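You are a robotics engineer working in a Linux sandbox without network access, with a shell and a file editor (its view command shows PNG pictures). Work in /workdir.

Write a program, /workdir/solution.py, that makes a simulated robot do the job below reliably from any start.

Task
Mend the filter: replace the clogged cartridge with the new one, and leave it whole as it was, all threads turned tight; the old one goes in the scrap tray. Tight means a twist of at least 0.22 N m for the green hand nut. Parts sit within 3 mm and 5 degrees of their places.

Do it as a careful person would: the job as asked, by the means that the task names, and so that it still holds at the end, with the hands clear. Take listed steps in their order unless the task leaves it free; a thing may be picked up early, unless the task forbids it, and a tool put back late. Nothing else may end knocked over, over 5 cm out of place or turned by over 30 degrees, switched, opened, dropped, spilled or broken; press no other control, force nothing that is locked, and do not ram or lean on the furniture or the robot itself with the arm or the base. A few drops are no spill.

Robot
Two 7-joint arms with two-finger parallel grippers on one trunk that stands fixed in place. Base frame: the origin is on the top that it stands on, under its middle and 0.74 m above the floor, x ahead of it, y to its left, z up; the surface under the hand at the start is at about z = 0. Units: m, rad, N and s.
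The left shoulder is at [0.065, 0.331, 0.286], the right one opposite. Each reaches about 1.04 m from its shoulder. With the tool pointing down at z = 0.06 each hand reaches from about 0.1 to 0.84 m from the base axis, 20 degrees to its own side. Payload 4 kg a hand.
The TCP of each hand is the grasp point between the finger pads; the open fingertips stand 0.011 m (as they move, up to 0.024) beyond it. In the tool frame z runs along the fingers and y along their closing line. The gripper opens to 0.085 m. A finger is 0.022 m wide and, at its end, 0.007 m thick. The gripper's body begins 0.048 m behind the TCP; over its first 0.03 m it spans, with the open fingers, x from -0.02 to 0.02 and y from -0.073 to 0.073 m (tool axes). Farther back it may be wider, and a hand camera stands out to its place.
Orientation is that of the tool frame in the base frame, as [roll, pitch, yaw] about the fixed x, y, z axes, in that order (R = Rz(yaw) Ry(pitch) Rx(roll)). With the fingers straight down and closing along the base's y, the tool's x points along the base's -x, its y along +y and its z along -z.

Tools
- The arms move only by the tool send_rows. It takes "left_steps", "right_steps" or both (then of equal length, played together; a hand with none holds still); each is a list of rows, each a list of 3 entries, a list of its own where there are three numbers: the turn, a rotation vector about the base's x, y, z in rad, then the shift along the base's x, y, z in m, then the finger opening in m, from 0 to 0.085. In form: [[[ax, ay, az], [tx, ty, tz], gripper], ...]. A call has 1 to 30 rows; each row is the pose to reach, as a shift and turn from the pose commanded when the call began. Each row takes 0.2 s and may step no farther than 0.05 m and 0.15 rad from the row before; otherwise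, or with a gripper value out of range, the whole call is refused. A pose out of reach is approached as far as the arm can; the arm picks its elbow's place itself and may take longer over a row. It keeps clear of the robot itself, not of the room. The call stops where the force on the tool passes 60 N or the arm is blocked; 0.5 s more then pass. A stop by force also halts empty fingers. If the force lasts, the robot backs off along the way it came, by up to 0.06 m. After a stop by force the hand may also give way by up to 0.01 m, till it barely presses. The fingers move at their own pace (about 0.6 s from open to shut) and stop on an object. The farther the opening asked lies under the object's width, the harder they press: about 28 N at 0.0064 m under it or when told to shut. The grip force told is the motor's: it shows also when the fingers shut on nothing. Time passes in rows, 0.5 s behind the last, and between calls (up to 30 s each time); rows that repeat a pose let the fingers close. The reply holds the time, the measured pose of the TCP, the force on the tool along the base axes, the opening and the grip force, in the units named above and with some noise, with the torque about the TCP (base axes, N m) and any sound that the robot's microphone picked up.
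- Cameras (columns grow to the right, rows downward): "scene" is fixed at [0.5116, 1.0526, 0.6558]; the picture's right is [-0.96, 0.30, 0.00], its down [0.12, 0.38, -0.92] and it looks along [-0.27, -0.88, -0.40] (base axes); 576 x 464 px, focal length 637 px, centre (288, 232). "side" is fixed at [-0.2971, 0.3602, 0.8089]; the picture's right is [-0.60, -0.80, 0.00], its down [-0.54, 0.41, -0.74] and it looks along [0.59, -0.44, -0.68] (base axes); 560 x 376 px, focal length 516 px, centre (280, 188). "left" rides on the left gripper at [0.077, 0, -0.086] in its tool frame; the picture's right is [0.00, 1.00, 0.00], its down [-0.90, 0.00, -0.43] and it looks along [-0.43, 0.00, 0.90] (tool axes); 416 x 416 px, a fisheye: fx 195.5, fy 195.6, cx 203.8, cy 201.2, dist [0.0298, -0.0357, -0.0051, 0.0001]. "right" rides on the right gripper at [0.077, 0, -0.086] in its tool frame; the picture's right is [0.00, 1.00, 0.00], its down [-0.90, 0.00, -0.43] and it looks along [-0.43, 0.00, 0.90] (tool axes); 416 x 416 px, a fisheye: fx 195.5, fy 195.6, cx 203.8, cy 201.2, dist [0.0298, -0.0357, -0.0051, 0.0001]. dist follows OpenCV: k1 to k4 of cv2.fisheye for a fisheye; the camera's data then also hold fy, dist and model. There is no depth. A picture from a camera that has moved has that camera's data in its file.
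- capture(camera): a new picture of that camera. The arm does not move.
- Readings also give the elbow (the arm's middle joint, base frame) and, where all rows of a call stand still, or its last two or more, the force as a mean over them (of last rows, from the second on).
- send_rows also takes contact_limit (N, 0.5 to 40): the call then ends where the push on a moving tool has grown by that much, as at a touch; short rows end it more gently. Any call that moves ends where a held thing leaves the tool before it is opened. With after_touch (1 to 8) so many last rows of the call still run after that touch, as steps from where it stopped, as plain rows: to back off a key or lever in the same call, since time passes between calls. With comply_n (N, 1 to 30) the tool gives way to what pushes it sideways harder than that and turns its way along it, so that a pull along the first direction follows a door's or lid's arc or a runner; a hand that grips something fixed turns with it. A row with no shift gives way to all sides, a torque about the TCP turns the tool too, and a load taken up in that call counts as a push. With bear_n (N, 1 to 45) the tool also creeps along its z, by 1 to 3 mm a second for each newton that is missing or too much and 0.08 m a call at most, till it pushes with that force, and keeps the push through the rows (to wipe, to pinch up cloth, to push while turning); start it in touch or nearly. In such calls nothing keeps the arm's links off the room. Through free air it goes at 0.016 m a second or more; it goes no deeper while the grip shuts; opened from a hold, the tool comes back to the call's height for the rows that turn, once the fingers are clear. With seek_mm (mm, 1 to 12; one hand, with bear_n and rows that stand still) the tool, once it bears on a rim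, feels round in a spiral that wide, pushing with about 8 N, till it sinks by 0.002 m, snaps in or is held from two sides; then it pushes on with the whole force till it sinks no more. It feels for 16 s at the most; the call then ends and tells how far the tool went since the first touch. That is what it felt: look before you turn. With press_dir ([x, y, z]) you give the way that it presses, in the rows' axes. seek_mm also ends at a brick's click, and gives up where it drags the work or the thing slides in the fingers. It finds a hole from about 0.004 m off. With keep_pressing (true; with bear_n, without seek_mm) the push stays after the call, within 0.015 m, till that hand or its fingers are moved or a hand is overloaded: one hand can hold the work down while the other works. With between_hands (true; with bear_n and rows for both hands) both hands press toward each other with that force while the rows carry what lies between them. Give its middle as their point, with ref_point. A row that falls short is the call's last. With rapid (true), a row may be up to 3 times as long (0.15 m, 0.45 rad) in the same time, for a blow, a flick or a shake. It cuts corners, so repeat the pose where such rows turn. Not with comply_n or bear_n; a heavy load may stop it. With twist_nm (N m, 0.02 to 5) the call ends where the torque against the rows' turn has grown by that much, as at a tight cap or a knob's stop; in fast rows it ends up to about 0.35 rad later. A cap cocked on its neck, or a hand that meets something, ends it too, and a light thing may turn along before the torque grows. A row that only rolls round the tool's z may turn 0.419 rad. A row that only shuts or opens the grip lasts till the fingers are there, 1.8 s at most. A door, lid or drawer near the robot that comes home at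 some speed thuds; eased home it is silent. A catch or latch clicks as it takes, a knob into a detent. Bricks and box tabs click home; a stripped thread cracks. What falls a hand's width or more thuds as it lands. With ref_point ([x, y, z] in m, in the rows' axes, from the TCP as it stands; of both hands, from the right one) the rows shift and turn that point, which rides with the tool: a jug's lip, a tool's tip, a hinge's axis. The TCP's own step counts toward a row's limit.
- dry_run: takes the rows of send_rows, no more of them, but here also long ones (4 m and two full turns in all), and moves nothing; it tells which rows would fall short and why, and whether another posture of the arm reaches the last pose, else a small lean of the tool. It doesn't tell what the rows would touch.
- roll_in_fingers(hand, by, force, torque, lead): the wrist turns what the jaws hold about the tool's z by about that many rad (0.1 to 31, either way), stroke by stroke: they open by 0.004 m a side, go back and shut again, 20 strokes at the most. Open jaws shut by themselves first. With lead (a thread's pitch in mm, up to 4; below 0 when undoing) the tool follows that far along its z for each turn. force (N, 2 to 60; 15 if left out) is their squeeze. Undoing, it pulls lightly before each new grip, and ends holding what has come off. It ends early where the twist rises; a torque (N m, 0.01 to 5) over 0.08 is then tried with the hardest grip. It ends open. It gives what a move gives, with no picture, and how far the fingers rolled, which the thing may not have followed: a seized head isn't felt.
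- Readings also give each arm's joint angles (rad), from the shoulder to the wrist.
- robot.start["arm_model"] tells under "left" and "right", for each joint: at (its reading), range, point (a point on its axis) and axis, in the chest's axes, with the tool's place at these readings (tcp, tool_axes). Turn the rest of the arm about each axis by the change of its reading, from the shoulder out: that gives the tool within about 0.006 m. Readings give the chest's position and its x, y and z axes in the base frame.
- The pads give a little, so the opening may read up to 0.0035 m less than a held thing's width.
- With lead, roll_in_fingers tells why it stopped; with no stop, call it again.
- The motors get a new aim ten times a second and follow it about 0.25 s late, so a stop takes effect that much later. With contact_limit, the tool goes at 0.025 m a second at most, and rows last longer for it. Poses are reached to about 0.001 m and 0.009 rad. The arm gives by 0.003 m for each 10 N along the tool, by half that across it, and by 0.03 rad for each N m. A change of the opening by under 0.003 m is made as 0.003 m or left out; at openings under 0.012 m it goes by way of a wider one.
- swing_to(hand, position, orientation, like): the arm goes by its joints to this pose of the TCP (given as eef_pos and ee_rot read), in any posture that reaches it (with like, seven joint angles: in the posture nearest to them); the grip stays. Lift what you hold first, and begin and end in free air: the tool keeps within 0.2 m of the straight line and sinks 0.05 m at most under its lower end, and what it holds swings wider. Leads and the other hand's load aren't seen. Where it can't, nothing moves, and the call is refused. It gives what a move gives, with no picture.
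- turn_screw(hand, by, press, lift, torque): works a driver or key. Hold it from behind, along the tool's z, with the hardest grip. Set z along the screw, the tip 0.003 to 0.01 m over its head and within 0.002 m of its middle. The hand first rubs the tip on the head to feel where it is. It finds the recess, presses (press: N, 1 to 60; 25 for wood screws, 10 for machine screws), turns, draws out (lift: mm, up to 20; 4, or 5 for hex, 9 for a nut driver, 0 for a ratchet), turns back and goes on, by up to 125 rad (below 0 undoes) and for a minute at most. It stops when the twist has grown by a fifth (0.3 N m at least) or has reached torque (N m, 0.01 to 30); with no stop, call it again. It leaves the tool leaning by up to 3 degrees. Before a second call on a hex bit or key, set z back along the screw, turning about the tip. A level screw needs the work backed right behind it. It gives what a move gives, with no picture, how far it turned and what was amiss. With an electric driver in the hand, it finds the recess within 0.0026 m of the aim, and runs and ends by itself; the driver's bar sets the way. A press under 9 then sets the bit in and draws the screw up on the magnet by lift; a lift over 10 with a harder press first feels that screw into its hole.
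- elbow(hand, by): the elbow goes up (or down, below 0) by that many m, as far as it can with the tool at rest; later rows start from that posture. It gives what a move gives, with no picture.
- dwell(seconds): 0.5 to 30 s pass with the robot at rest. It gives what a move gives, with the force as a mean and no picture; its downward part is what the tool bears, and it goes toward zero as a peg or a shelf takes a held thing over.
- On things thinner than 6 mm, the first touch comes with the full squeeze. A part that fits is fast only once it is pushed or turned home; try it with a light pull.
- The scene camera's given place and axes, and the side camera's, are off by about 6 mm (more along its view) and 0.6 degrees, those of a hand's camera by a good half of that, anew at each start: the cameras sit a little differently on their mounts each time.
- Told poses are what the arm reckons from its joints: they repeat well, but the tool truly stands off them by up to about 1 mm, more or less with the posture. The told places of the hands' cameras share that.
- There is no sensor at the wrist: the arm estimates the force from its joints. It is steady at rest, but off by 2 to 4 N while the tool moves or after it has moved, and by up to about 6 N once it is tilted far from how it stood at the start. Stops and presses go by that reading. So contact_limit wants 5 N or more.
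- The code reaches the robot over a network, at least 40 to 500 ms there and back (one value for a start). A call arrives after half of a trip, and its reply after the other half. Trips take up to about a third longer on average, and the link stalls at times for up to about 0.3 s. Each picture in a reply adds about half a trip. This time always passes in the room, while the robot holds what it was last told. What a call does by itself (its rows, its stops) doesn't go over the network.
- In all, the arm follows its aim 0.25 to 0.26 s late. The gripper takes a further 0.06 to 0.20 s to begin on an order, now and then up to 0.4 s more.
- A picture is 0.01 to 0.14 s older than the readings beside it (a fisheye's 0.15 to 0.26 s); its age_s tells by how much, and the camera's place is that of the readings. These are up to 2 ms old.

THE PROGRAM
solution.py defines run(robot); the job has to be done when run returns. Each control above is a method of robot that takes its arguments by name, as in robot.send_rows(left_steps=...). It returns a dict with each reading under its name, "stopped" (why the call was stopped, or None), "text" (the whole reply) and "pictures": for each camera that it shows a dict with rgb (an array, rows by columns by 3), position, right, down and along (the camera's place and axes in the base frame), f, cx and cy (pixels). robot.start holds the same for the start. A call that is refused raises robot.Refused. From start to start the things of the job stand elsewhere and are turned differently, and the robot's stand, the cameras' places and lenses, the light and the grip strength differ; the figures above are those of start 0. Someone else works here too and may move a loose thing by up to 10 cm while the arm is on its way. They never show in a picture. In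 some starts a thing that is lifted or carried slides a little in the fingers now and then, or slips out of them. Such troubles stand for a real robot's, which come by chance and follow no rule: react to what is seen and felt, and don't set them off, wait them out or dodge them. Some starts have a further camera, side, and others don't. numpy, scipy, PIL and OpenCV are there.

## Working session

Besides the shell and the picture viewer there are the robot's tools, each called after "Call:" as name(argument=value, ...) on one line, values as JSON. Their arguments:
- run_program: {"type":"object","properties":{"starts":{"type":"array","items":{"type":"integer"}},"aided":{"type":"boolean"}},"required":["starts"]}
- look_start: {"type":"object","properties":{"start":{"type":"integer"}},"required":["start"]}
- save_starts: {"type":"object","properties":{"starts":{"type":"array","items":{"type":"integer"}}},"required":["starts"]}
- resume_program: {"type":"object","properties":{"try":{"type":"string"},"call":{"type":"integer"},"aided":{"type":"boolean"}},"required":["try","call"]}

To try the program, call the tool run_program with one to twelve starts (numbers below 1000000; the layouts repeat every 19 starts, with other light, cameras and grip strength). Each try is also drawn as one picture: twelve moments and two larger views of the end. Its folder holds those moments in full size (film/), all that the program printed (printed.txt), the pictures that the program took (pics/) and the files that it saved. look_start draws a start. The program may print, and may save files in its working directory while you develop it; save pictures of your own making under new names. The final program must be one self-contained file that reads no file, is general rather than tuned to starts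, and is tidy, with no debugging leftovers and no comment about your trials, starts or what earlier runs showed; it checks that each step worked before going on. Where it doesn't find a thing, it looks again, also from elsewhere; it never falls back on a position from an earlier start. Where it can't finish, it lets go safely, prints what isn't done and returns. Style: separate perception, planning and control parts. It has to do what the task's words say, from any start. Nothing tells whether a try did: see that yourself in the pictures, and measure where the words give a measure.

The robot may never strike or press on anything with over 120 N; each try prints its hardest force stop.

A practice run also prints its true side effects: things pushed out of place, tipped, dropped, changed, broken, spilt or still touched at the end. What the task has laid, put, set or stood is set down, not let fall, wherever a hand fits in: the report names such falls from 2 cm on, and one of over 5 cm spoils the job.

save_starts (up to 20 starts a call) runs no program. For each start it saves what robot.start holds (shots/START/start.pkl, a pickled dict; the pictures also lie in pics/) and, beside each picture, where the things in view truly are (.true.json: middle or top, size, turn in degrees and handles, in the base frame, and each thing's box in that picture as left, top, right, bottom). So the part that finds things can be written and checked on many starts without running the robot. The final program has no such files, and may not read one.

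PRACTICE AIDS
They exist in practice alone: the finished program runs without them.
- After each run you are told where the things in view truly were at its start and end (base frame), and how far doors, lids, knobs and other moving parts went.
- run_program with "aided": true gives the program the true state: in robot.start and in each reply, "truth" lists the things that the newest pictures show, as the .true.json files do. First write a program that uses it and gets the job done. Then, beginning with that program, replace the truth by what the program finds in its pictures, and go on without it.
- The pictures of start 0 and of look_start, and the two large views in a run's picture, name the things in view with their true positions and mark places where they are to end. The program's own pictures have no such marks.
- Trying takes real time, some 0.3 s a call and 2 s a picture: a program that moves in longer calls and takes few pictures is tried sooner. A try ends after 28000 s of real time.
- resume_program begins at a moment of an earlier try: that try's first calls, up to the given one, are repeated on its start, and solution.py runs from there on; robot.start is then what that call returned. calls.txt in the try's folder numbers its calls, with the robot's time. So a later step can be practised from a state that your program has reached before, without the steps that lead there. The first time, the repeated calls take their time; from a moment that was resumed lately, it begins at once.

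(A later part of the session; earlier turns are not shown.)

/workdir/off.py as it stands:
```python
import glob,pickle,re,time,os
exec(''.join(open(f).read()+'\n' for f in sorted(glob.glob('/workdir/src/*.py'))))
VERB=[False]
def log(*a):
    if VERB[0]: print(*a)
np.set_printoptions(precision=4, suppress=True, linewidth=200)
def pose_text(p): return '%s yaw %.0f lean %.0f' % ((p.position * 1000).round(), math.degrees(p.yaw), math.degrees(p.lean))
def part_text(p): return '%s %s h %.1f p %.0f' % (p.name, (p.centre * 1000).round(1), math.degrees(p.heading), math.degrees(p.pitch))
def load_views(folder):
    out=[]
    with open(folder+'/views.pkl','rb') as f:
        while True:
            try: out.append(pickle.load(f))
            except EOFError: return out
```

```bash
cd /workdir && grep -E "in hand|sight|fit |match " runs/012_start38/log.txt | awk '$1>400 && $1<480' | cut -c1-150 | tail -14; grep dry runs/012_start52/log.txt | awk '$1<600' | sed -E 's/.*\(row [0-9]+: //' | cut -c1-150; cat > sv.py <<'EOF'
# sv.py folder cols size n1 n2 ...   (show saved views by number)
from off import *
import sys
R={r['n']:r for r in load_views('runs/'+sys.argv[1])}; cols=int(sys.argv[2]); h=int(sys.argv[3]); ims=[]
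for n in sys.argv[4:]:
    im=cv2.resize(R[int(n)]['picture']['rgb'][...,::-1],(h,h),interpolation=cv2.INTER_CUBIC); cv2.putText(im,n,(4,16),0,0.6,(0,255,255),1); ims.append(im)
while len(ims)%cols: ims.append(ims[0]*0)
cv2.imwrite('v/a.png',np.vstack([np.hstack(ims[i:i+cols]) for i in range(0,len(ims),cols)]))
EOF
grep -B4 "sight clogged" runs/012_start38/log.txt | grep pic | head -2; grep -n "" runs/012_start52/calls.txt | awk -F: '$1>305' | head -12 | cut -c1-120
```

```text
 420.9       fit blue agree 0.72 swell -0.5 px 0.92
 420.9   sight yoke [188.9  70.5 146. ] h 90.2 p 0 -> yoke [188.9  71.1 146. ] h 90.0 p 0
 427.2       match yoke 0.99 [188.9  69.7 152. ]
 427.2       fit blue agree 0.59 swell -0.3 px 0.66
 427.2   in hand yoke [188.9  71.1 146. ] h 90.0 p 0 -> yoke [188.3  71.  146. ] h 90.1 p 0
 447.9       match yoke 1.0 [318.9  65.5  12. ]
 447.9       fit blue agree 0.91 swell 0.6 px 0.92
 447.9   sight yoke [318.9  65.5   6. ] h 135.2 p 0 -> yoke [318.6  65.7   6. ] h 135.9 p 0
 452.9       match bell 0.85 [187.5  70.5 140. ]
 452.9       fit light agree 0.88 swell -1.0 px 0.89
 452.9   sight bell [188.9  70.5  90. ] h 90.2 p 0 -> bell [189.3  70.2  90. ] h 90.2 p 0
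 460.3       match bell 0.64 [173.9  77.2 140. ]
 460.3       fit light agree 0.23 swell 0.7 px 0.61
 460.3   in hand bell [189.3  70.2  90. ] h 90.2 p 0 -> None
the arm would meet the robot's body; short by 0.015 m and 0.489 rad; another posture of the arm reaches the last pose)
the arm would meet the other arm; short by 0.007 m and 0.017 rad; another posture of the arm reaches the last pose)
the arm would meet the robot's body; short by 0.016 m and 0.506 rad; another posture of the arm reaches the last pose)
the arm would meet the other arm; short by 0.006 m and 0.017 rad; no clear posture reaches the last pose from here; it does with the tool turned by [0
the arm would meet the robot's body; short by 0.022 m and 0.838 rad; no clear posture reaches the last pose from here; it does with the tool turned by
the arm would meet the other arm; short by 0.018 m and 0.035 rad; no clear posture reaches the last pose from here; it does with the tool turned by [0
 493.4         pic 24
306:306 620.9 s dry_run
307:307 621.4 s dry_run
308:308 621.9 s dry_run
309:309 622.4 s dry_run
310:310 623.0 s dry_run
311:311 623.5 s dry_run
312:312 624.8 s send_rows
313:313 625.9 s send_rows
314:314 626.6 s dry_run
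315:315 627.2 s dry_run
316:316 627.7 s dry_run
317:317 628.2 s dry_run
```

```bash
cd /workdir && ls && wc -l src/*.py && cat src/a_head.py src/b_shapes.py
```

```text
build.py
cal.pkl
cal2.pkl
cam.py
data.py
dbg.py
exp1.py
exp2.py
exp3.py
exp4.py
exp5.py
exp6.py
exp7.py
exp8.py
exp9.py
lg.sh
lib0.py
montage.py
off.py
p1.py
p2.py
p3.py
pics
proto1.py
runs
shots
show_truth.py
solution.py
src
start0
sv.py
t1.py
t2.py
t3.py
t4.py
t5.py
tile.py
v
   50 src/a_head.py
  101 src/b_shapes.py
  279 src/c_perception.py
  297 src/d_planning.py
  116 src/e_control.py
  441 src/f_job.py
 1284 total
"""Mend the filter: open it, scrap the clogged cartridge, fit the new one, close it.

The file has five parts: the shapes of the things, perception, planning, control, and the job.
Lengths are in metres and angles in radians, in the robot's base frame unless said otherwise.
"""
import itertools
import math
from contextlib import suppress
from dataclasses import dataclass, replace
from functools import cache

import cv2
import numpy as np
from scipy import ndimage
from scipy.optimize import least_squares
from scipy.spatial.transform import Rotation

UP = np.array([0.0, 0.0, 1.0])


class Trouble(Exception):
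    """A step cannot be finished."""


class Unreachable(Trouble):
    """No hand gets to a place; nothing has happened."""


def wrap(angle, period=2 * math.pi):
    return (angle + period / 2) % period - period / 2


def level(angle):
    """The horizontal unit vector with this heading."""
    return np.array([math.cos(angle), math.sin(angle), 0.0])


def heading_of(vector):
    return math.atan2(vector[1], vector[0])


def at_height(point, z):
    return np.array([point[0], point[1], z])


def apart(a, b):
    """The horizontal distance between two points."""
    return math.hypot(a[0] - b[0], a[1] - b[1])


# ---------------------------------------------------------------------------------------------
# The things of the job
# ---------------------------------------------------------------------------------------------

@dataclass(frozen=True)
class Shape:
    radius: float          # half its outer width
    height: float          # of its body
    width: float           # finger gap when it is held
    grip: float            # TCP over its foot when it is held upright
    seat: float            # height of its foot when it is fitted
    entry: float           # height of the first thing that its foot has to pass on the way there
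    pin: float = 0.0       # how far a pin stands out of its top
    length: float = 0.0    # 0 for round things


NUT = Shape(radius=0.0176, height=0.026, width=0.0304, grip=0.026, seat=0.152, entry=0.169)
YOKE = Shape(radius=0.013, height=0.012, width=0.026, grip=0.0255, seat=0.140, entry=0.169,
             length=0.140)
BELL = Shape(radius=0.028, height=0.100, width=0.0545, grip=0.085, seat=0.040, entry=0.136,
             pin=0.021)
CARTRIDGE = Shape(radius=0.0205, height=0.096, width=0.040, grip=0.083, seat=0.040, entry=0.085)

CAP_RADIUS = 0.007         # the pale disc on top of a nut
BORE_RADIUS = 0.006        # the hole through a cartridge
PIN_RADIUS = 0.005
STUD_SPACING = 0.112
STUD_TOP = 0.169
PLATE_TOP = 0.005          # the filter's base plate
NUT_TOP = NUT.seat + NUT.height
THREAD_PITCH = 0.00125
THREAD_LENGTH = 0.008
TRAY_SIDE, TRAY_RIM, TRAY_FLOOR = 0.135, 0.035, 0.004

UPRIGHT, LYING, UPSIDE_DOWN = 0.0, math.pi / 2, math.pi


@dataclass(eq=False)
class Part:
    """A loose part and how it rests. The heading is that of the yoke's length or of a lying
    part's top end; the pitch is the angle of its axis from the vertical."""
    name: str
    shape: Shape
    colour: str
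    centre: np.ndarray
    heading: float = 0.0
    pitch: float = UPRIGHT
    stud: int = None       # the one that a nut belongs on
    lost: bool = False     # then its centre only tells where to begin looking

    @property
    def axis(self):
        return level(self.heading) * math.sin(self.pitch) + UP * math.cos(self.pitch)

    @property
    def half_height(self):
        return self.shape.width / 2 if self.pitch == LYING else self.shape.height / 2

    @property
    def foot(self):
        return self.centre[2] - self.half_height

    @property
    def top(self):
        pin = self.shape.pin if self.pitch == UPRIGHT else 0.0
        return self.centre[2] + self.half_height + pin

    def resting(self, place, heading=None, pitch=UPRIGHT):
        """This part with its foot at the given place."""
        part = replace(self, heading=self.heading if heading is None else heading, pitch=pitch)
        part.centre = np.asarray(place, float) + UP * part.half_height
        return part

    def become(self, other):
        self.centre, self.heading, self.pitch, self.lost = other.centre, other.heading, other.pitch, False

    def lose(self, near):
        self.centre, self.lost = at_height(near, self.centre[2]), True

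    def spheres(self):
        """Rows of x, y, z and radius that roughly fill it."""
        shape = self.shape
        if shape.length:
            line, half = level(self.heading), shape.length / 2 - shape.radius
        else:
            line, half = self.axis, max(0.0, shape.height / 2 - 0.6 * shape.radius)
        steps = np.linspace(-half, half, 1 + 2 * math.ceil(half / 0.015))
        return np.c_[self.centre + steps[:, None] * line, np.full(len(steps), shape.radius)]


@dataclass
class Tray:
    centre: np.ndarray
    heading: float

    def holds(self, point, margin=0.0):
        offset = at_height(point - self.centre, 0.0)
        sides = [abs(offset @ level(self.heading + turn)) for turn in (0, math.pi / 2)]
        return max(sides) < TRAY_SIDE / 2 - margin
```

```bash
cd /workdir && cat src/c_perception.py
```

```text
# ---------------------------------------------------------------------------------------------
# Perception
# ---------------------------------------------------------------------------------------------

class View:
    """A picture of a hand camera, as channels that are high on things of one colour."""

    def __init__(self, picture, mount):
        self.picture = picture
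        self.set_mount(mount)
        rgb = picture["rgb"].astype(np.float32)
        plain = rgb[(rgb.mean(2) > 40) & (rgb.mean(2) < 220)]
        if len(plain):
            rgb /= np.median(plain / plain.mean(1, keepdims=True), axis=0)
        red, green, blue = rgb.transpose(2, 0, 1)
        grey = rgb.mean(2)
        self.channels = {
            "light": np.log(grey + 20),
            "pale": np.log(red + 60),
            "green": np.minimum(green - red, 2 * (green - blue)) / (grey + 30),
            "blue": np.minimum(blue - red, 4 * (blue - green) + 20) / (grey + 30),
            "red": (red - np.maximum(green, blue)) / (grey + 30),
            "brown": np.minimum(red - blue, 2 * (green - blue)) / (grey + 30),
        }

    def set_mount(self, mount):
        """Correct the camera's told place by a shift and a turn, both in its own axes."""
        axes = np.stack([self.picture[key] for key in ("right", "down", "along")], axis=1)
        self.eye = np.asarray(self.picture["position"], float) + axes @ mount[:3]
        self.axes = axes @ Rotation.from_rotvec(mount[3:]).as_matrix()

    def project(self, points):
        lens = self.picture
        x, y, z = np.moveaxis((points - self.eye) @ self.axes, -1, 0)
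        off = np.hypot(x, y) + 1e-9
        angle = np.arctan2(off, z)
        bent = angle * np.polyval([*lens["dist"][::-1], 1.0], angle ** 2)
        scale = np.where(angle < 1.03, bent, 9.0) / off
        return np.stack([lens["cx"] + lens["f"] * scale * x, lens["cy"] + lens["fy"] * scale * y], -1)

    def sample(self, channel, points):
        """The channel where these points show; NaN outside the picture."""
        u, v = np.moveaxis(self.project(points), -1, 0)
        return ndimage.map_coordinates(self.channels[channel], [v, u], order=1, cval=np.nan)

    def clear_of_fingers(self, points):
        _, down, along = np.moveaxis((points - self.eye) @ self.axes, -1, 0)
        return down < 0.12 * along

    def pixel_at(self, point):
        return np.linalg.norm(point - self.eye) / self.picture["f"]


@dataclass
class Outline:
    """A level contour across which a channel falls, along the normals. With a depth, it is the
    top of a prism whose sides have the same colour."""
    points: np.ndarray
    normals: np.ndarray
    channel: str
    depth: float = 0.0

    def turned(self, angle):
        turn = Rotation.from_rotvec(UP * angle).as_matrix()
        return replace(self, points=self.points @ turn.T, normals=self.normals @ turn.T)

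    def __add__(self, other):
        return replace(self, points=np.r_[self.points, other.points],
                       normals=np.r_[self.normals, other.normals])


def circle(radius, channel, count=36, hole=False, depth=0.0):
    normals = np.array([level(a) for a in np.linspace(0, 2 * math.pi, count, endpoint=False)])
    return Outline(radius * normals, -normals if hole else normals, channel, depth)


def rectangle(length, width, channel, depth=0.0):
    points, normals = [], []
    for turn, (ahead, across, count) in enumerate([(length, width, 6), (width, length, 10)] * 2):
        normal, side = level(turn * math.pi / 2), level((turn + 1) * math.pi / 2)
        for step in np.linspace(-1, 1, count) * (across / 2 - 0.006):
            points.append(normal * ahead / 2 + side * step)
            normals.append(normal)
    return Outline(np.array(points), np.array(normals), channel, depth)


def grid_about(centre, count, cell):
    steps = np.arange(-count, count + 1) * cell
    x, y = np.meshgrid(steps, steps, indexing="ij")
    return np.stack([x, y, 0 * x], -1) + centre


def match(views, outline, centre, half, band, headings=(0.0,), least=0.45):
    """Where, within half of the centre and at its height, the views show the outline to within
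    the band: a list of (share of the outline that shows, place, heading), best first."""
    cell = band / 2.5
    count = math.ceil(half / cell)
    pad = math.ceil((np.linalg.norm(outline.points, axis=1).max() + band) / cell) + 1
    size = 2 * count + 1
    shares = np.zeros((len(views), len(headings), size, size), np.float32)
    for view, share in zip(views, shares):
        plans = np.array([view.sample(outline.channel, grid_about(centre - UP * drop, count + pad, cell))
                          for drop in {0.0, outline.depth}])

        def shifted(offset):
            i, j = np.round(offset[:2] / cell).astype(int) + pad
            return plans[:, i:i + size, j:j + size]

        for heading, total in zip(headings, share):
            turned = outline.turned(heading)
            for point, normal in zip(turned.points, turned.normals):
                fall = np.nan_to_num(shifted(point - band * normal) - shifted(point + band * normal))
                total += np.clip(fall.max(0) / 0.2, -1, 1) / len(turned.points)
    shares = np.sort(shares, axis=0)[-2:].mean(0)
    shares = ndimage.gaussian_filter(shares, (0, 1, 1), mode="nearest")
    best, grid = shares.max(0), grid_about(centre, count, cell)
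    tops = (best == ndimage.maximum_filter(best, 2 * round(0.015 / cell) + 1)) & (best > least)
    found = [(float(best[i, j]), grid[i, j], headings[shares[:, i, j].argmax()])
             for i, j in np.argwhere(tops)]
    return sorted(found, key=lambda entry: -entry[0])


def fit_outline(view, outline, centre, heading, reach):
    """Slide the outline onto the picture's edges, to a fraction of a pixel.
    Gives its place and heading, or None where the edges don't bear it out."""
    centre, pixel, swell = centre.copy(), view.pixel_at(centre), 0.0
    for span in (reach, 0.6 * reach, 0.6 * reach):
        turned = outline.turned(heading)
        facing = np.sum(turned.normals * (view.eye - centre - turned.points), axis=1) > 0
        points = centre + turned.points - np.outer(facing, UP * outline.depth)
        offsets = np.linspace(-span, span, 41) + swell
        profiles = view.sample(outline.channel, points[:, None] + offsets[:, None] * turned.normals[:, None])
        falls = np.nan_to_num(-ndimage.gaussian_filter1d(profiles, 14 * pixel / span, axis=1, order=1,
                                                         mode="nearest"))
        steepest = falls.max(1)
        weights = np.clip(falls - 0.6 * steepest[:, None], 0, None) + 1e-12
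        edges = weights @ offsets / weights.sum(1)
        sharpness = np.clip(steepest * 20 * pixel / span / 0.04, 0, 1)
        system = np.c_[turned.normals[:, :2], np.cross(turned.points, turned.normals)[:, 2],
                       np.ones(len(edges))]
        trust = sharpness
        for _ in range(8):
            change = np.linalg.lstsq(system * trust[:, None], edges * trust, rcond=1e-6)[0]
            misfit = (edges - system @ change) / pixel
            trust = sharpness / np.hypot(1, misfit / 0.4)
        centre[:2] += change[:2]
        heading, swell = heading + change[2], change[3]
    agreeing = np.mean((abs(misfit) < 0.7) & (sharpness > 0.5))
    log("      fit", outline.channel, "agree %.2f swell %.1f px %.2f" % (agreeing, swell * 1000, pixel * 1000))  # dbg
    return (centre, heading) if agreeing > 0.5 and abs(swell) < 0.001 + 0.8 * pixel else None


def top_outline(part):
    """The outline by which the top of an upright part is measured."""
    shape = part.shape
    if shape is NUT:
        return circle(CAP_RADIUS, "pale")
    if shape is YOKE:
        return rectangle(shape.length, 2 * shape.radius, "blue", depth=shape.height)
    if shape is BELL:
        return circle(shape.radius, "light", 48)
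    return circle(shape.radius, "light") + circle(BORE_RADIUS, "light", 24, hole=True)


def colour_agrees(view, part):
    """Tell the two cartridges apart, and a nut from any other pale spot."""
    if part.shape not in (NUT, CARTRIDGE):
        return True
    ring = part.centre + UP * part.half_height + circle(0.0115, part.colour).points
    if part.shape is NUT:
        return np.mean(view.sample("green", ring) > 0.03) > 0.6
    return (np.median(view.sample("brown", ring)) > 0.15) == (part.colour == "brown")


def measure(view, part, half=0.015):
    """The upright part as this view shows it, close to where it is thought to be, or None."""
    outline = top_outline(part)
    headings = [part.heading + turn for turn in ((-0.2, -0.1, 0, 0.1, 0.2) if part.shape.length else (0,))]
    top = part.centre + UP * part.half_height
    for share, place, heading in match([view], outline, top, half, 0.0035, headings)[:2]:
        log("      match", part.name, round(share, 2), (place * 1000).round(1))  # dbg
        fitted = fit_outline(view, outline, place, heading, 0.004)
        if fitted:
            seen = part.resting(at_height(fitted[0], part.foot), fitted[1])
            if colour_agrees(view, seen):
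                return seen
    return None


def find_studs(view):
    """The tops of two nuts that stand on a blue yoke, or None."""
    knob = circle(NUT.radius, "green", 24)
    knobs = [place for _, place, _ in match([view], knob, at_height(view.eye, NUT_TOP - 0.008), 0.3, 0.007)]
    for first, second in itertools.combinations(knobs, 2):
        line = at_height(first, NUT.seat) + np.linspace(0.25, 0.75, 15)[:, None] * (second - first)
        if abs(apart(first, second) - STUD_SPACING) < 0.015 and np.mean(view.sample("blue", line) > 0.15) > 0.3:
            return np.array(sorted([at_height(first, NUT_TOP), at_height(second, NUT_TOP)], key=lambda p: p[1]))
    return None


def calibrate(views, studs):
    """From views of both nuts, find how the camera sits on the hand and where the studs are.
    Gives (mount, studs), or None where the views don't agree."""
    sightings = []
    for view, (index, stud) in itertools.product(views, enumerate(studs)):
        nut = measure(view, Part("nut", NUT, "green", stud - UP * NUT.height / 2), 0.016)
        if nut:
            sightings.append((view, index, view.project(at_height(nut.centre, NUT_TOP))))
    if len(sightings) < 8:
        return None

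    def places(values):
        return np.c_[values[6:].reshape(2, 2), [NUT_TOP, NUT_TOP]]

    def misfits(values):
        for view in views:
            view.set_mount(values[:6])
        tops = places(values)
        pixels = np.concatenate([view.project(tops[index]) - pixel for view, index, pixel in sightings])
        return np.r_[pixels / 0.4, values[:3] / 0.006, values[3:6] / 0.01,
                     (apart(*tops) - STUD_SPACING) / 0.0003]

    best = least_squares(misfits, np.r_[np.zeros(6), studs[:, :2].ravel()], x_scale=0.001, loss="soft_l1").x
    return (best[:6], places(best)) if np.median(abs(misfits(best))) < 1.0 else None


def find_tray(views, near, half):
    outline = rectangle(TRAY_SIDE, TRAY_SIDE, "red", depth=TRAY_RIM)
    found = match(views, outline, at_height(near, TRAY_RIM), half, 0.012, np.radians(range(0, 90, 6)), 0.5)
    return Tray(at_height(found[0][1], 0.0), found[0][2]) if found else None


class TableMap:
    """The bench seen from above, in cells.
    foreign: how far each cell lies inside a large bright thing, or inside what no view shows.
    room: how far each cell lies inside the bare table that is all round the filter."""

    CELL = 0.005

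    def __init__(self, views, centre):
        self.grid = grid_about(at_height(centre, 0.0), 130, self.CELL)
        distance = np.linalg.norm(self.grid - at_height(centre, 0.0), axis=-1)
        plans = np.array([np.where(view.clear_of_fingers(self.grid), view.sample("light", self.grid), np.nan)
                          for view in views])
        plans -= np.nanpercentile(plans[:, distance < 0.25], 25, axis=1)[:, None, None]
        shown = ~np.isnan(plans)
        bright = [self.large_hulls((plan > 0.85) & (distance > 0.11)) for plan in plans] & shown
        hidden = bright.sum(0) >= 0.55 * shown.sum(0)
        self.foreign = self.depth(hidden & (self.depth(self.depth(hidden) < 0.06) < 0.1))

        slopes = [ndimage.gaussian_gradient_magnitude(plan, 1.0, truncate=2) for plan in plans]
        steep = np.ma.median(np.ma.masked_invalid(slopes), axis=0).filled(1.0) > 0.04
        edges, _ = ndimage.label(steep | hidden, np.ones((3, 3)))
        room = self.depth((edges == 0) | (np.bincount(edges.ravel())[edges] < 20))
        patches, _ = ndimage.label(room > 0.02)
        near = np.isin(patches, patches[(distance < 0.17) & (patches > 0)])
        self.room = np.where(self.depth(~near) < 0.02, room, 0.0)

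    def depth(self, mask):
        return ndimage.distance_transform_edt(mask) * self.CELL

    def large_hulls(self, mask):
        hulls = np.zeros(mask.shape, np.uint8)
        for blob in cv2.findContours(mask.astype(np.uint8), cv2.RETR_EXTERNAL, cv2.CHAIN_APPROX_SIMPLE)[0]:
            if cv2.contourArea(blob) * self.CELL ** 2 > 0.004:
                cv2.fillConvexPoly(hulls, cv2.convexHull(blob), 1)
        return hulls > 0

    def room_at(self, points):
        cells = np.round((points[..., :2] - self.grid[0, 0, :2]) / self.CELL).astype(int)
        return self.room[tuple(np.moveaxis(np.clip(cells, 0, len(self.room) - 1), -1, 0))]


def guesses(views, part, near, half):
    """Where the views suggest that the part rests, likeliest first."""
    headings = np.radians(range(0, 180, 6)) if part.shape.length else (0.0,)
    top = at_height(near, part.shape.height)
    found = match(views, top_outline(part), top, half, 0.005, headings, 0.6)
    return [part.resting(at_height(place, 0.0), heading) for _, place, heading in found]
```

```bash
cd /workdir && cat src/d_planning.py src/e_control.py
```

```text
# ---------------------------------------------------------------------------------------------
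# Planning
# ---------------------------------------------------------------------------------------------

SIDES = {"left": 1, "right": -1}
WIDEST = 0.085             # finger opening
CAMERA_OFFSET = 0.077      # of a hand's camera from the tool's axis
WRIST_BEHIND = 0.31        # of the wrist from the TCP
ROLL_RANGE = 2.6           # of the yaw, to either side of the neutral one
CARRY_HEIGHT = 0.2         # of the lowest point of hand and load on their way
AMPLE = 0.03               # clearance beyond which more is no better


def shoulder(side):
    return np.array([0.06, 0.33 * SIDES[side], 0.286])


def neutral_yaw(side, point):
    """The yaw at which the last joint is in the middle of its range."""
    return heading_of(point - shoulder(side)) + math.pi


@dataclass(frozen=True)
class Pose:
    """A pose of the TCP. The fingers close at right angles to the yaw, the back of the hand
    leans toward the yaw, and the camera stands on the other side. The yaw is not wrapped."""
    position: np.ndarray
    yaw: float
    lean: float = 0.0

    @classmethod
    def of(cls, side, position, yaw, lean=0.0):
        neutral = neutral_yaw(side, position)
        return cls(position, neutral + wrap(yaw - neutral), lean)

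    @property
    def axes(self):
        (cos, sin, _), (ahead, up, _) = level(self.yaw), level(self.lean)
        return np.array([[-cos * ahead, -sin, -cos * up], [-sin * ahead, cos, -sin * up], [up, 0.0, -ahead]])

    def shifted(self, offset):
        return replace(self, position=self.position + offset)

    def at(self, z):
        return replace(self, position=at_height(self.position, z))

    def place(self, spheres):
        """Spheres that are given in the tool's axes, in the base frame."""
        return np.c_[self.position + spheres[:, :3] @ self.axes.T, spheres[:, 3]]


def path(poses, step, turn):
    """Poses from the first (left out) through the others, at most a step and a turn apart."""
    filled = []
    for a, b in zip(poses, poses[1:]):
        count = math.ceil(max(np.linalg.norm(b.position - a.position) / step,
                              math.hypot(b.yaw - a.yaw, b.lean - a.lean) / turn, 1))
        filled += [Pose(a.position + t * (b.position - a.position), a.yaw + t * (b.yaw - a.yaw),
                        a.lean + t * (b.lean - a.lean)) for t in np.arange(1, count + 1) / count]
    return filled


def within_reach(side, pose):
    span = np.linalg.norm(pose.position - WRIST_BEHIND * pose.axes[:, 2] - shoulder(side))
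    return 0.255 < span < 0.69 and abs(pose.yaw - neutral_yaw(side, pose.position)) < ROLL_RANGE


def finger_reach(opening):
    """How far the fingertips stand beyond the TCP."""
    return 0.024 - 0.013 * (opening / WIDEST) ** 2.5


@cache
def hand_spheres(opening):
    """Rows of x, y, z and radius, in the tool's axes, that roughly fill the hand."""
    spheres = [(0, 0, -0.068, 0.02), (0, 0, -0.11, 0.042), (0, 0, -0.15, 0.042), (-0.03, 0, -0.095, 0.03),
               (0.055, 0, -0.1, 0.028), (0.08, 0, -0.1, 0.028)]
    spheres += [(0, 0, -behind, 0.048) for behind in (0.19, 0.23, 0.27, WRIST_BEHIND)]
    for sign in (1, -1):
        finger = sign * (opening / 2 + 0.004)
        spheres += [(x, finger, finger_reach(opening) - behind, 0.006)
                    for x in (-0.005, 0.005) for behind in (0.006, 0.018)]
        spheres += [(0, finger + sign * 0.008, -behind, 0.02) for behind in (0.035, 0.055, 0.075)]
        spheres += [(0, finger, -0.012, 0.013), (0.06, sign * 0.025, -0.145, 0.028)]
    return np.array(spheres)


def lowest(spheres):
    return np.min(spheres[:, 2] - spheres[:, 3])


def opening_for(part):
    return part.shape.width + 0.02


def hover_over(part, grasp):
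    """The pose from which a part is measured before it is taken."""
    return grasp.at(max(part.top + 0.045, grasp.position[2] + 0.06))


@dataclass
class Hold:
    """How a part sits in the hand, and how it is to be put down. A part that has toppled is put
    down a quarter turn nearer to upright."""
    part: Part
    offset: np.ndarray     # of its centre, in the tool's axes
    spheres: np.ndarray    # in the tool's axes
    twist: float           # its heading less the hand's yaw
    lean: float            # of the hand when it is put down
    pitch: float           # of the part when it is put down

    @classmethod
    def of(cls, part, grasp):
        spheres = part.spheres()
        spheres[:, :3] = (spheres[:, :3] - grasp.position) @ grasp.axes
        offset = (part.centre - grasp.position) @ grasp.axes
        if part.pitch == UPRIGHT:
            return cls(part, offset, spheres, math.pi * round((part.heading - grasp.yaw) / math.pi),
                       grasp.lean, UPRIGHT)
        return cls(part, offset, spheres, 0.0 if grasp.lean > 0 else math.pi,
                   grasp.lean - math.copysign(math.pi / 2, grasp.lean), part.pitch - LYING)

    def putting(self, side, place, yaw):
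        """The hand's pose that sets the part's foot on the place, and the part as it then rests."""
        rest = self.part.resting(place, yaw + self.twist, self.pitch)
        position = rest.centre - Pose(place, yaw, self.lean).axes @ self.offset
        return Pose.of(side, position, yaw, self.lean), rest


def grasp_of(side, part, yaw, lean):
    """The pose in which the fingers close on the part, with their tips clear of what it rests on."""
    shape = part.shape
    if part.pitch == UPRIGHT:
        point = at_height(part.centre, part.foot + shape.grip)
    else:
        point = part.centre + part.axis * max(0.0, shape.height / 2 - 0.026)
    grasp = Pose.of(side, point, yaw, lean)
    tips = point[2] - finger_reach(shape.width) * math.cos(lean) - 0.011 * abs(math.sin(lean))
    return grasp.shifted(-grasp.axes[:, 2] * max(0.0, part.foot + 0.002 - tips) / math.cos(lean))


@dataclass
class Option:
    cost: float
    side: str
    pose: Pose
    rest: Part = None      # the part as it rests once it is put down from this pose


class Bench:
    """What stands where, and the poses and ways that keep clear of it. Obstacles are upright
    cylinders: rows of x, y, radius and top."""

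    def __init__(self, studs, table, tray):
        self.studs, self.table, self.tray = studs, table, tray
        both = np.mean(list(studs.values()), axis=0)
        self.centre, self.heading = at_height(both.mean(0), 0.0), heading_of(both[1] - both[0])
        self.parts = []
        self.fixed = np.r_[self.robot_stand(), self.filter_base(), self.foreign_things()]

    @staticmethod
    def robot_stand():
        columns = [(*shoulder(side)[:2], 0.05, 0.45) for side in SIDES]
        plate = [(x, 0, 0.028, 0.105) for x in np.arange(-0.09, 0.07, 0.03)]
        mast = [(x, 0, 0.02, 0.2 - 5 * x) for x in np.arange(-0.1, 0.01, 0.02)]
        return np.array([(0, 0, 0.055, 0.07), *columns, *plate, *mast])

    def filter_base(self):
        rows = [(0, 0, 0.037, 0.05), (0, 0, BORE_RADIUS, 0.075)]
        for sign in (1, -1):
            rows += [(sign * STUD_SPACING / 2, 0, 0.006, STUD_TOP),
                     (0, sign * 0.045, 0.012, 0.04), (0, sign * 0.062, 0.012, 0.042)]
            rows += [(along, sign * 0.033, 0.018, PLATE_TOP) for along in np.linspace(-0.058, 0.058, 7)]
        axes = np.array([level(self.heading), level(self.heading + math.pi / 2)])
        rows = np.array(rows)
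        return np.c_[(self.centre + rows[:, :2] @ axes)[:, :2], rows[:, 2:]]

    def foreign_things(self):
        places, depths = self.table.grid[::4, ::4], self.table.foreign[::4, ::4]
        shell = (depths > 0) & (depths < 0.14)
        tops = np.where(depths > 0.04, 0.28, 2 * depths + 0.01)
        return np.c_[places[shell][:, :2], np.full(shell.sum(), 0.012), tops[shell]]

    def obstacles(self, without=None):
        rim = self.tray.centre + rectangle(TRAY_SIDE, TRAY_SIDE, "red").turned(self.tray.heading).points
        rows = [(*point[:2], 0.007, TRAY_RIM) for point in rim]
        for part in self.parts:
            if part is not without and not part.lost:
                rows += [(x, y, radius, part.foot + 2 * part.half_height) for x, y, _, radius in part.spheres()]
                rows.append((*part.centre[:2], PIN_RADIUS, part.top))
        return np.r_[self.fixed, rows]

    @staticmethod
    def clearance(spheres, obstacles):
        near = obstacles[np.all(abs(obstacles[:, :2] - spheres[:, :2].mean(0))
                                < np.ptp(spheres[:, :2], axis=0) + 0.15, axis=1)]
        aside = np.linalg.norm(spheres[:, None, :2] - near[:, :2], axis=2) - near[:, 2]
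        above = spheres[:, None, 2] - near[:, 3]
        gaps = np.hypot(np.maximum(aside, 0), np.maximum(above, 0)) - spheres[:, None, 3]
        return gaps.min(initial=1.0)

    def effort(self, side, pose, opening, obstacles):
        """How awkward a pose is; infinite where it is out of reach or touches something."""
        if not within_reach(side, pose):
            return math.inf
        hand = pose.place(hand_spheres(opening))
        gap = self.clearance(hand, obstacles)
        if gap < 0.001 or lowest(hand) < 0.0005:
            return math.inf
        return (0.05 * abs(pose.yaw - neutral_yaw(side, pose.position)) + max(0.0, 1 - gap / AMPLE)
                + 0.3 * max(0.0, 1 - self.clearance(hand[:6], obstacles) / (2 * AMPLE)))

    def seat(self, part, side):
        """The part as it is when fitted, as this arm's readings place it."""
        studs = self.studs[side]
        place = studs.mean(0) if part.stud is None else studs[part.stud]
        return part.resting(at_height(place, part.shape.seat), heading_of(studs[1] - studs[0]))

    def yaws(self, count=24):
        return self.heading + np.linspace(0, 2 * math.pi, count, endpoint=False)

    def grasps(self, part, preferred):
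        """The ways to take the part. A lean costs a second grasp later."""
        if part.pitch == UPRIGHT:
            yaws = [part.heading, part.heading + math.pi] if part.shape.length else self.yaws()
            tries = itertools.product(yaws, (0.0, 0.26, -0.26, 0.45, -0.45))
        else:
            headings = [part.heading] if part.pitch == LYING else self.yaws(12)
            tries = [(heading + math.pi * (sign < 0), sign * lean) for heading in headings
                     for sign in (1, -1) for lean in (0.8, 1.0, 0.6)]
        obstacles, options = self.obstacles(part), []
        for (yaw, lean), side in itertools.product(tries, SIDES):
            pose = grasp_of(side, part, yaw, lean)
            extra = 0.5 * (side != preferred) + (1 + 4 * abs(lean) if lean and part.pitch == UPRIGHT else 0)
            options.append(Option(self.effort(side, pose, opening_for(part), obstacles) + extra, side, pose))
        return options

    def puts(self, hold, side, place, yaws):
        """The ways to set the held part on a place."""
        obstacles, options = self.obstacles(hold.part), []
        for yaw in yaws:
            pose, rest = hold.putting(side, place, yaw)
            options.append(Option(self.effort(side, pose, opening_for(hold.part), obstacles), side, pose, rest))
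        return options

    def spots(self, hold, side, avoid):
        """The ways to put the held part aside: on bare table, near the filter, away from the other
        things, and where the same hand can take it again straight from above."""
        part, obstacles = hold.part, self.obstacles(hold.part)

        def free_round(spheres):
            return min(self.clearance(spheres, obstacles), np.min(self.table.room_at(spheres) - spheres[:, 3]))

        def cramp(free):
            return 1.5 * max(0.0, 1 - free / (2 * AMPLE))

        ranked = []
        for place in self.table.grid[self.table.room > 0.03][::11]:
            if (0.22 < apart(place, shoulder(side)) < 0.58 and apart(place, self.centre) < 0.33 and place[0] > 0.04
                    and not self.tray.holds(place) and all(apart(place, taken) > 0.05 for taken in avoid)):
                crowding = sum(max(0.0, 1 - apart(place, other.centre) / (0.07 + max(part.shape.height, other.top)))
                               for other in self.parts if other is not part and other.foot < 0.01)
                cost = 2 * apart(place, self.centre) + crowding
                ranked.append((cost + cramp(free_round(np.array([[*place, 0.03]]))), cost, place))
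        options = []
        for _, cost, place in sorted(ranked, key=lambda entry: entry[0])[:100]:
            for option in self.puts(hold, side, place, self.yaws(8)):
                free = free_round(option.rest.spheres())
                if free > 0.008:
                    options.append(replace(option, cost=option.cost + cost + cramp(free)))
        return options

    def lookouts(self, side, point, height):
        """The ways to have the camera over a point, with the TCP at this height."""
        obstacles = self.obstacles()
        poses = [Pose.of(side, at_height(point + offset * level(yaw), height), yaw)
                 for yaw in self.yaws(12) for offset in (CAMERA_OFFSET, 0.0, 2 * CAMERA_OFFSET)]
        return [Option(self.effort(side, pose, WIDEST, obstacles)
                       + 6 * abs(apart(pose.position, point) - CAMERA_OFFSET), side, pose) for pose in poses]

    def route(self, start, goal, opening, hold=None):
        """Up, across and down to the goal: the lowest of a few such ways that has ample clearance."""
        body = hand_spheres(opening) if hold is None else np.r_[hand_spheres(opening), hold.spheres]
        obstacles = self.obstacles(hold and hold.part)
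        hang = max(pose.position[2] - lowest(pose.place(body)) for pose in path([start, start, goal], 1.0, 0.2))
        routes = []
        for rise, detour in itertools.product((0.0, 0.05, 0.1), (0.0, 0.08)):
            z = CARRY_HEIGHT + hang + rise
            first, last = (pose.at(max(z, pose.position[2])) for pose in (start, goal))
            middle = Pose((first.position + last.position) / 2 + detour * level(0.0),
                          (first.yaw + last.yaw) / 2, (first.lean + last.lean) / 2)
            across = [first, middle, last] if detour else [first, last]
            gap = min(self.clearance(pose.place(body), obstacles) for pose in path(across, 0.03, 0.3))
            routes.append((min(gap, 0.02), [*across, goal]))
            if gap >= 0.02:
                break
        return max(routes, key=lambda route: route[0])[1]
# ---------------------------------------------------------------------------------------------
# Control
# ---------------------------------------------------------------------------------------------

LINKS = np.array([0.4208, 0.3143, WRIST_BEHIND])
PARKED = (0.05, -0.1, 0.6, 1.65)                # the first, second, fourth and sixth joints
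READY = (0.45, 0.05, 1.25, math.pi - 1.3)
TOUCH = 6.0                # N that count as a touch
ROWS_PER_CALL = 20


class Arm:
    """One arm with its hand and camera."""

    def __init__(self, robot, side):
        self.robot, self.side = robot, side
        self.mount = np.zeros(6)
        self.opening = WIDEST
        self.hold = None
        self.read(robot.start)

    def read(self, reply):
        def reading(name):
            return np.array(reply[f"{self.side}_{name}"], float)

        self.position, self.elbow = reading("eef_pos"), reading("elbow")
        self.axes = Rotation.from_euler("xyz", reading("ee_rot")).as_matrix()
        self.gap, self.twist = float(reading("finger_gap")), reading("torque")[2]
        yaw = math.atan2(-self.axes[0, 1], self.axes[1, 1])
        rough = neutral_yaw(self.side, self.position) - SIDES[self.side] * reading("joint angles")[6]
        self.pose = Pose(self.position, rough + wrap(yaw - rough),
                         math.atan2(-self.axes[:, 2] @ level(yaw), -self.axes[2, 2]))
        self.stopped = reply.get("stopped")
        note_reply(self, reply)  # dbg

    def call(self, control, **arguments):
        try:
            return getattr(self.robot, control)(**arguments)
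        except self.robot.Refused as refusal:
            raise Trouble(f"the {self.side} arm refused a move: {refusal}") from refusal

    def send(self, rows, **limits):
        self.read(self.call("send_rows", **{f"{self.side}_steps": rows}, **limits))
        if self.hold and not self.holds(self.hold.part):
            part, self.hold = self.hold.part, None
            part.lose(self.position)
            raise Trouble(f"the {part.name} slipped out of the fingers")

    def holds(self, part):
        return -0.005 < self.gap - part.shape.width < 0.007

    def rows(self, poses, position, axes):
        return [[Rotation.from_matrix(pose.axes @ axes.T).as_rotvec().tolist(),
                 (pose.position - position).tolist(), self.opening] for pose in poses]

    def follow(self, way, step, settle, **limits):
        """Go through the poses; False where it was stopped or fell short."""
        poses = path([self.pose, *way], step, 0.13) + [way[-1]] * settle
        position, axes = self.position, self.axes
        for first in range(0, len(poses), ROWS_PER_CALL):
            some = poses[first:first + ROWS_PER_CALL]
            self.send(self.rows(some, position, axes), **limits)
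            position, axes = some[-1].position, some[-1].axes
            if self.stopped or np.linalg.norm(self.position - position) > 0.012:
                return False
        return True

    def move(self, *way, settle=0):
        """Go through free air."""
        if not self.follow(way, 0.035, settle):
            raise Trouble(f"the {self.side} arm did not get where it was sent ({self.stopped})")

    def feel(self, goal, step=0.003, limit=TOUCH):
        """Go slowly toward the goal; True if it touched something on the way."""
        return not self.follow([goal], step, 0, contact_limit=limit)

    def reaches(self, way):
        rows = self.rows(path([self.pose, *way], 0.3, 1.0), self.position, self.axes)
        text = self.call("dry_run", **{f"{self.side}_steps": rows})["text"]
        if "every row is in reach" not in text: log("    dry", text[:200])  # dbg
        return "every row is in reach" in text

    def fingers(self, opening):
        self.opening = opening
        self.send([[[0, 0, 0], [0, 0, 0], opening]] * 2)

    def roll(self, angle, rate=0.41, rest=0, **limits):
        """Turn about the vertical, by at most the rate in each row."""
        count = max(1, math.ceil(abs(angle) / rate))
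        turns = [angle * min(1.0, (row + 1) / count) for row in range(count + rest)]
        self.send([[[0, 0, turn], [0, 0, 0], self.opening] for turn in turns], **limits)

    def look(self):
        return View(self.call("capture", camera=self.side)["pictures"][self.side], self.mount)

    def swing(self, posture):
        """Rise, and go to a posture in which the whole arm stands in one upright plane."""
        if self.position[2] < 0.33:
            self.move(self.pose.at(0.33))
        inward, *bends = posture
        heading, slopes = -SIDES[self.side] * inward, np.cumsum(bends)
        position = shoulder(self.side) + level(heading) * (LINKS @ np.sin(slopes)) + UP * (LINKS @ np.cos(slopes))
        axes = Pose(position, heading + math.pi, math.pi - slopes[-1]).axes
        self.read(self.call("swing_to", hand=self.side, position=position.tolist(),
                            orientation=Rotation.from_matrix(axes).as_euler("xyz").tolist(),
                            like=[inward, bends[0], 0, bends[1], 0, bends[2], 0]))
        if np.linalg.norm(self.position - position) > 0.03:
            raise Trouble(f"the {self.side} arm could not swing round ({self.stopped})")

    def mind_elbow(self):
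        """Bring the elbow back over the arm if it has wandered sideways."""
        wrist = self.position - WRIST_BEHIND * self.axes[:, 2]
        sideways = level(heading_of(wrist - shoulder(self.side)) + math.pi / 2)
        if abs((self.elbow - shoulder(self.side)) @ sideways) > 0.1:
            log("    elbow", self.elbow)  # dbg
            self.read(self.call("elbow", hand=self.side, by=0.2))
```

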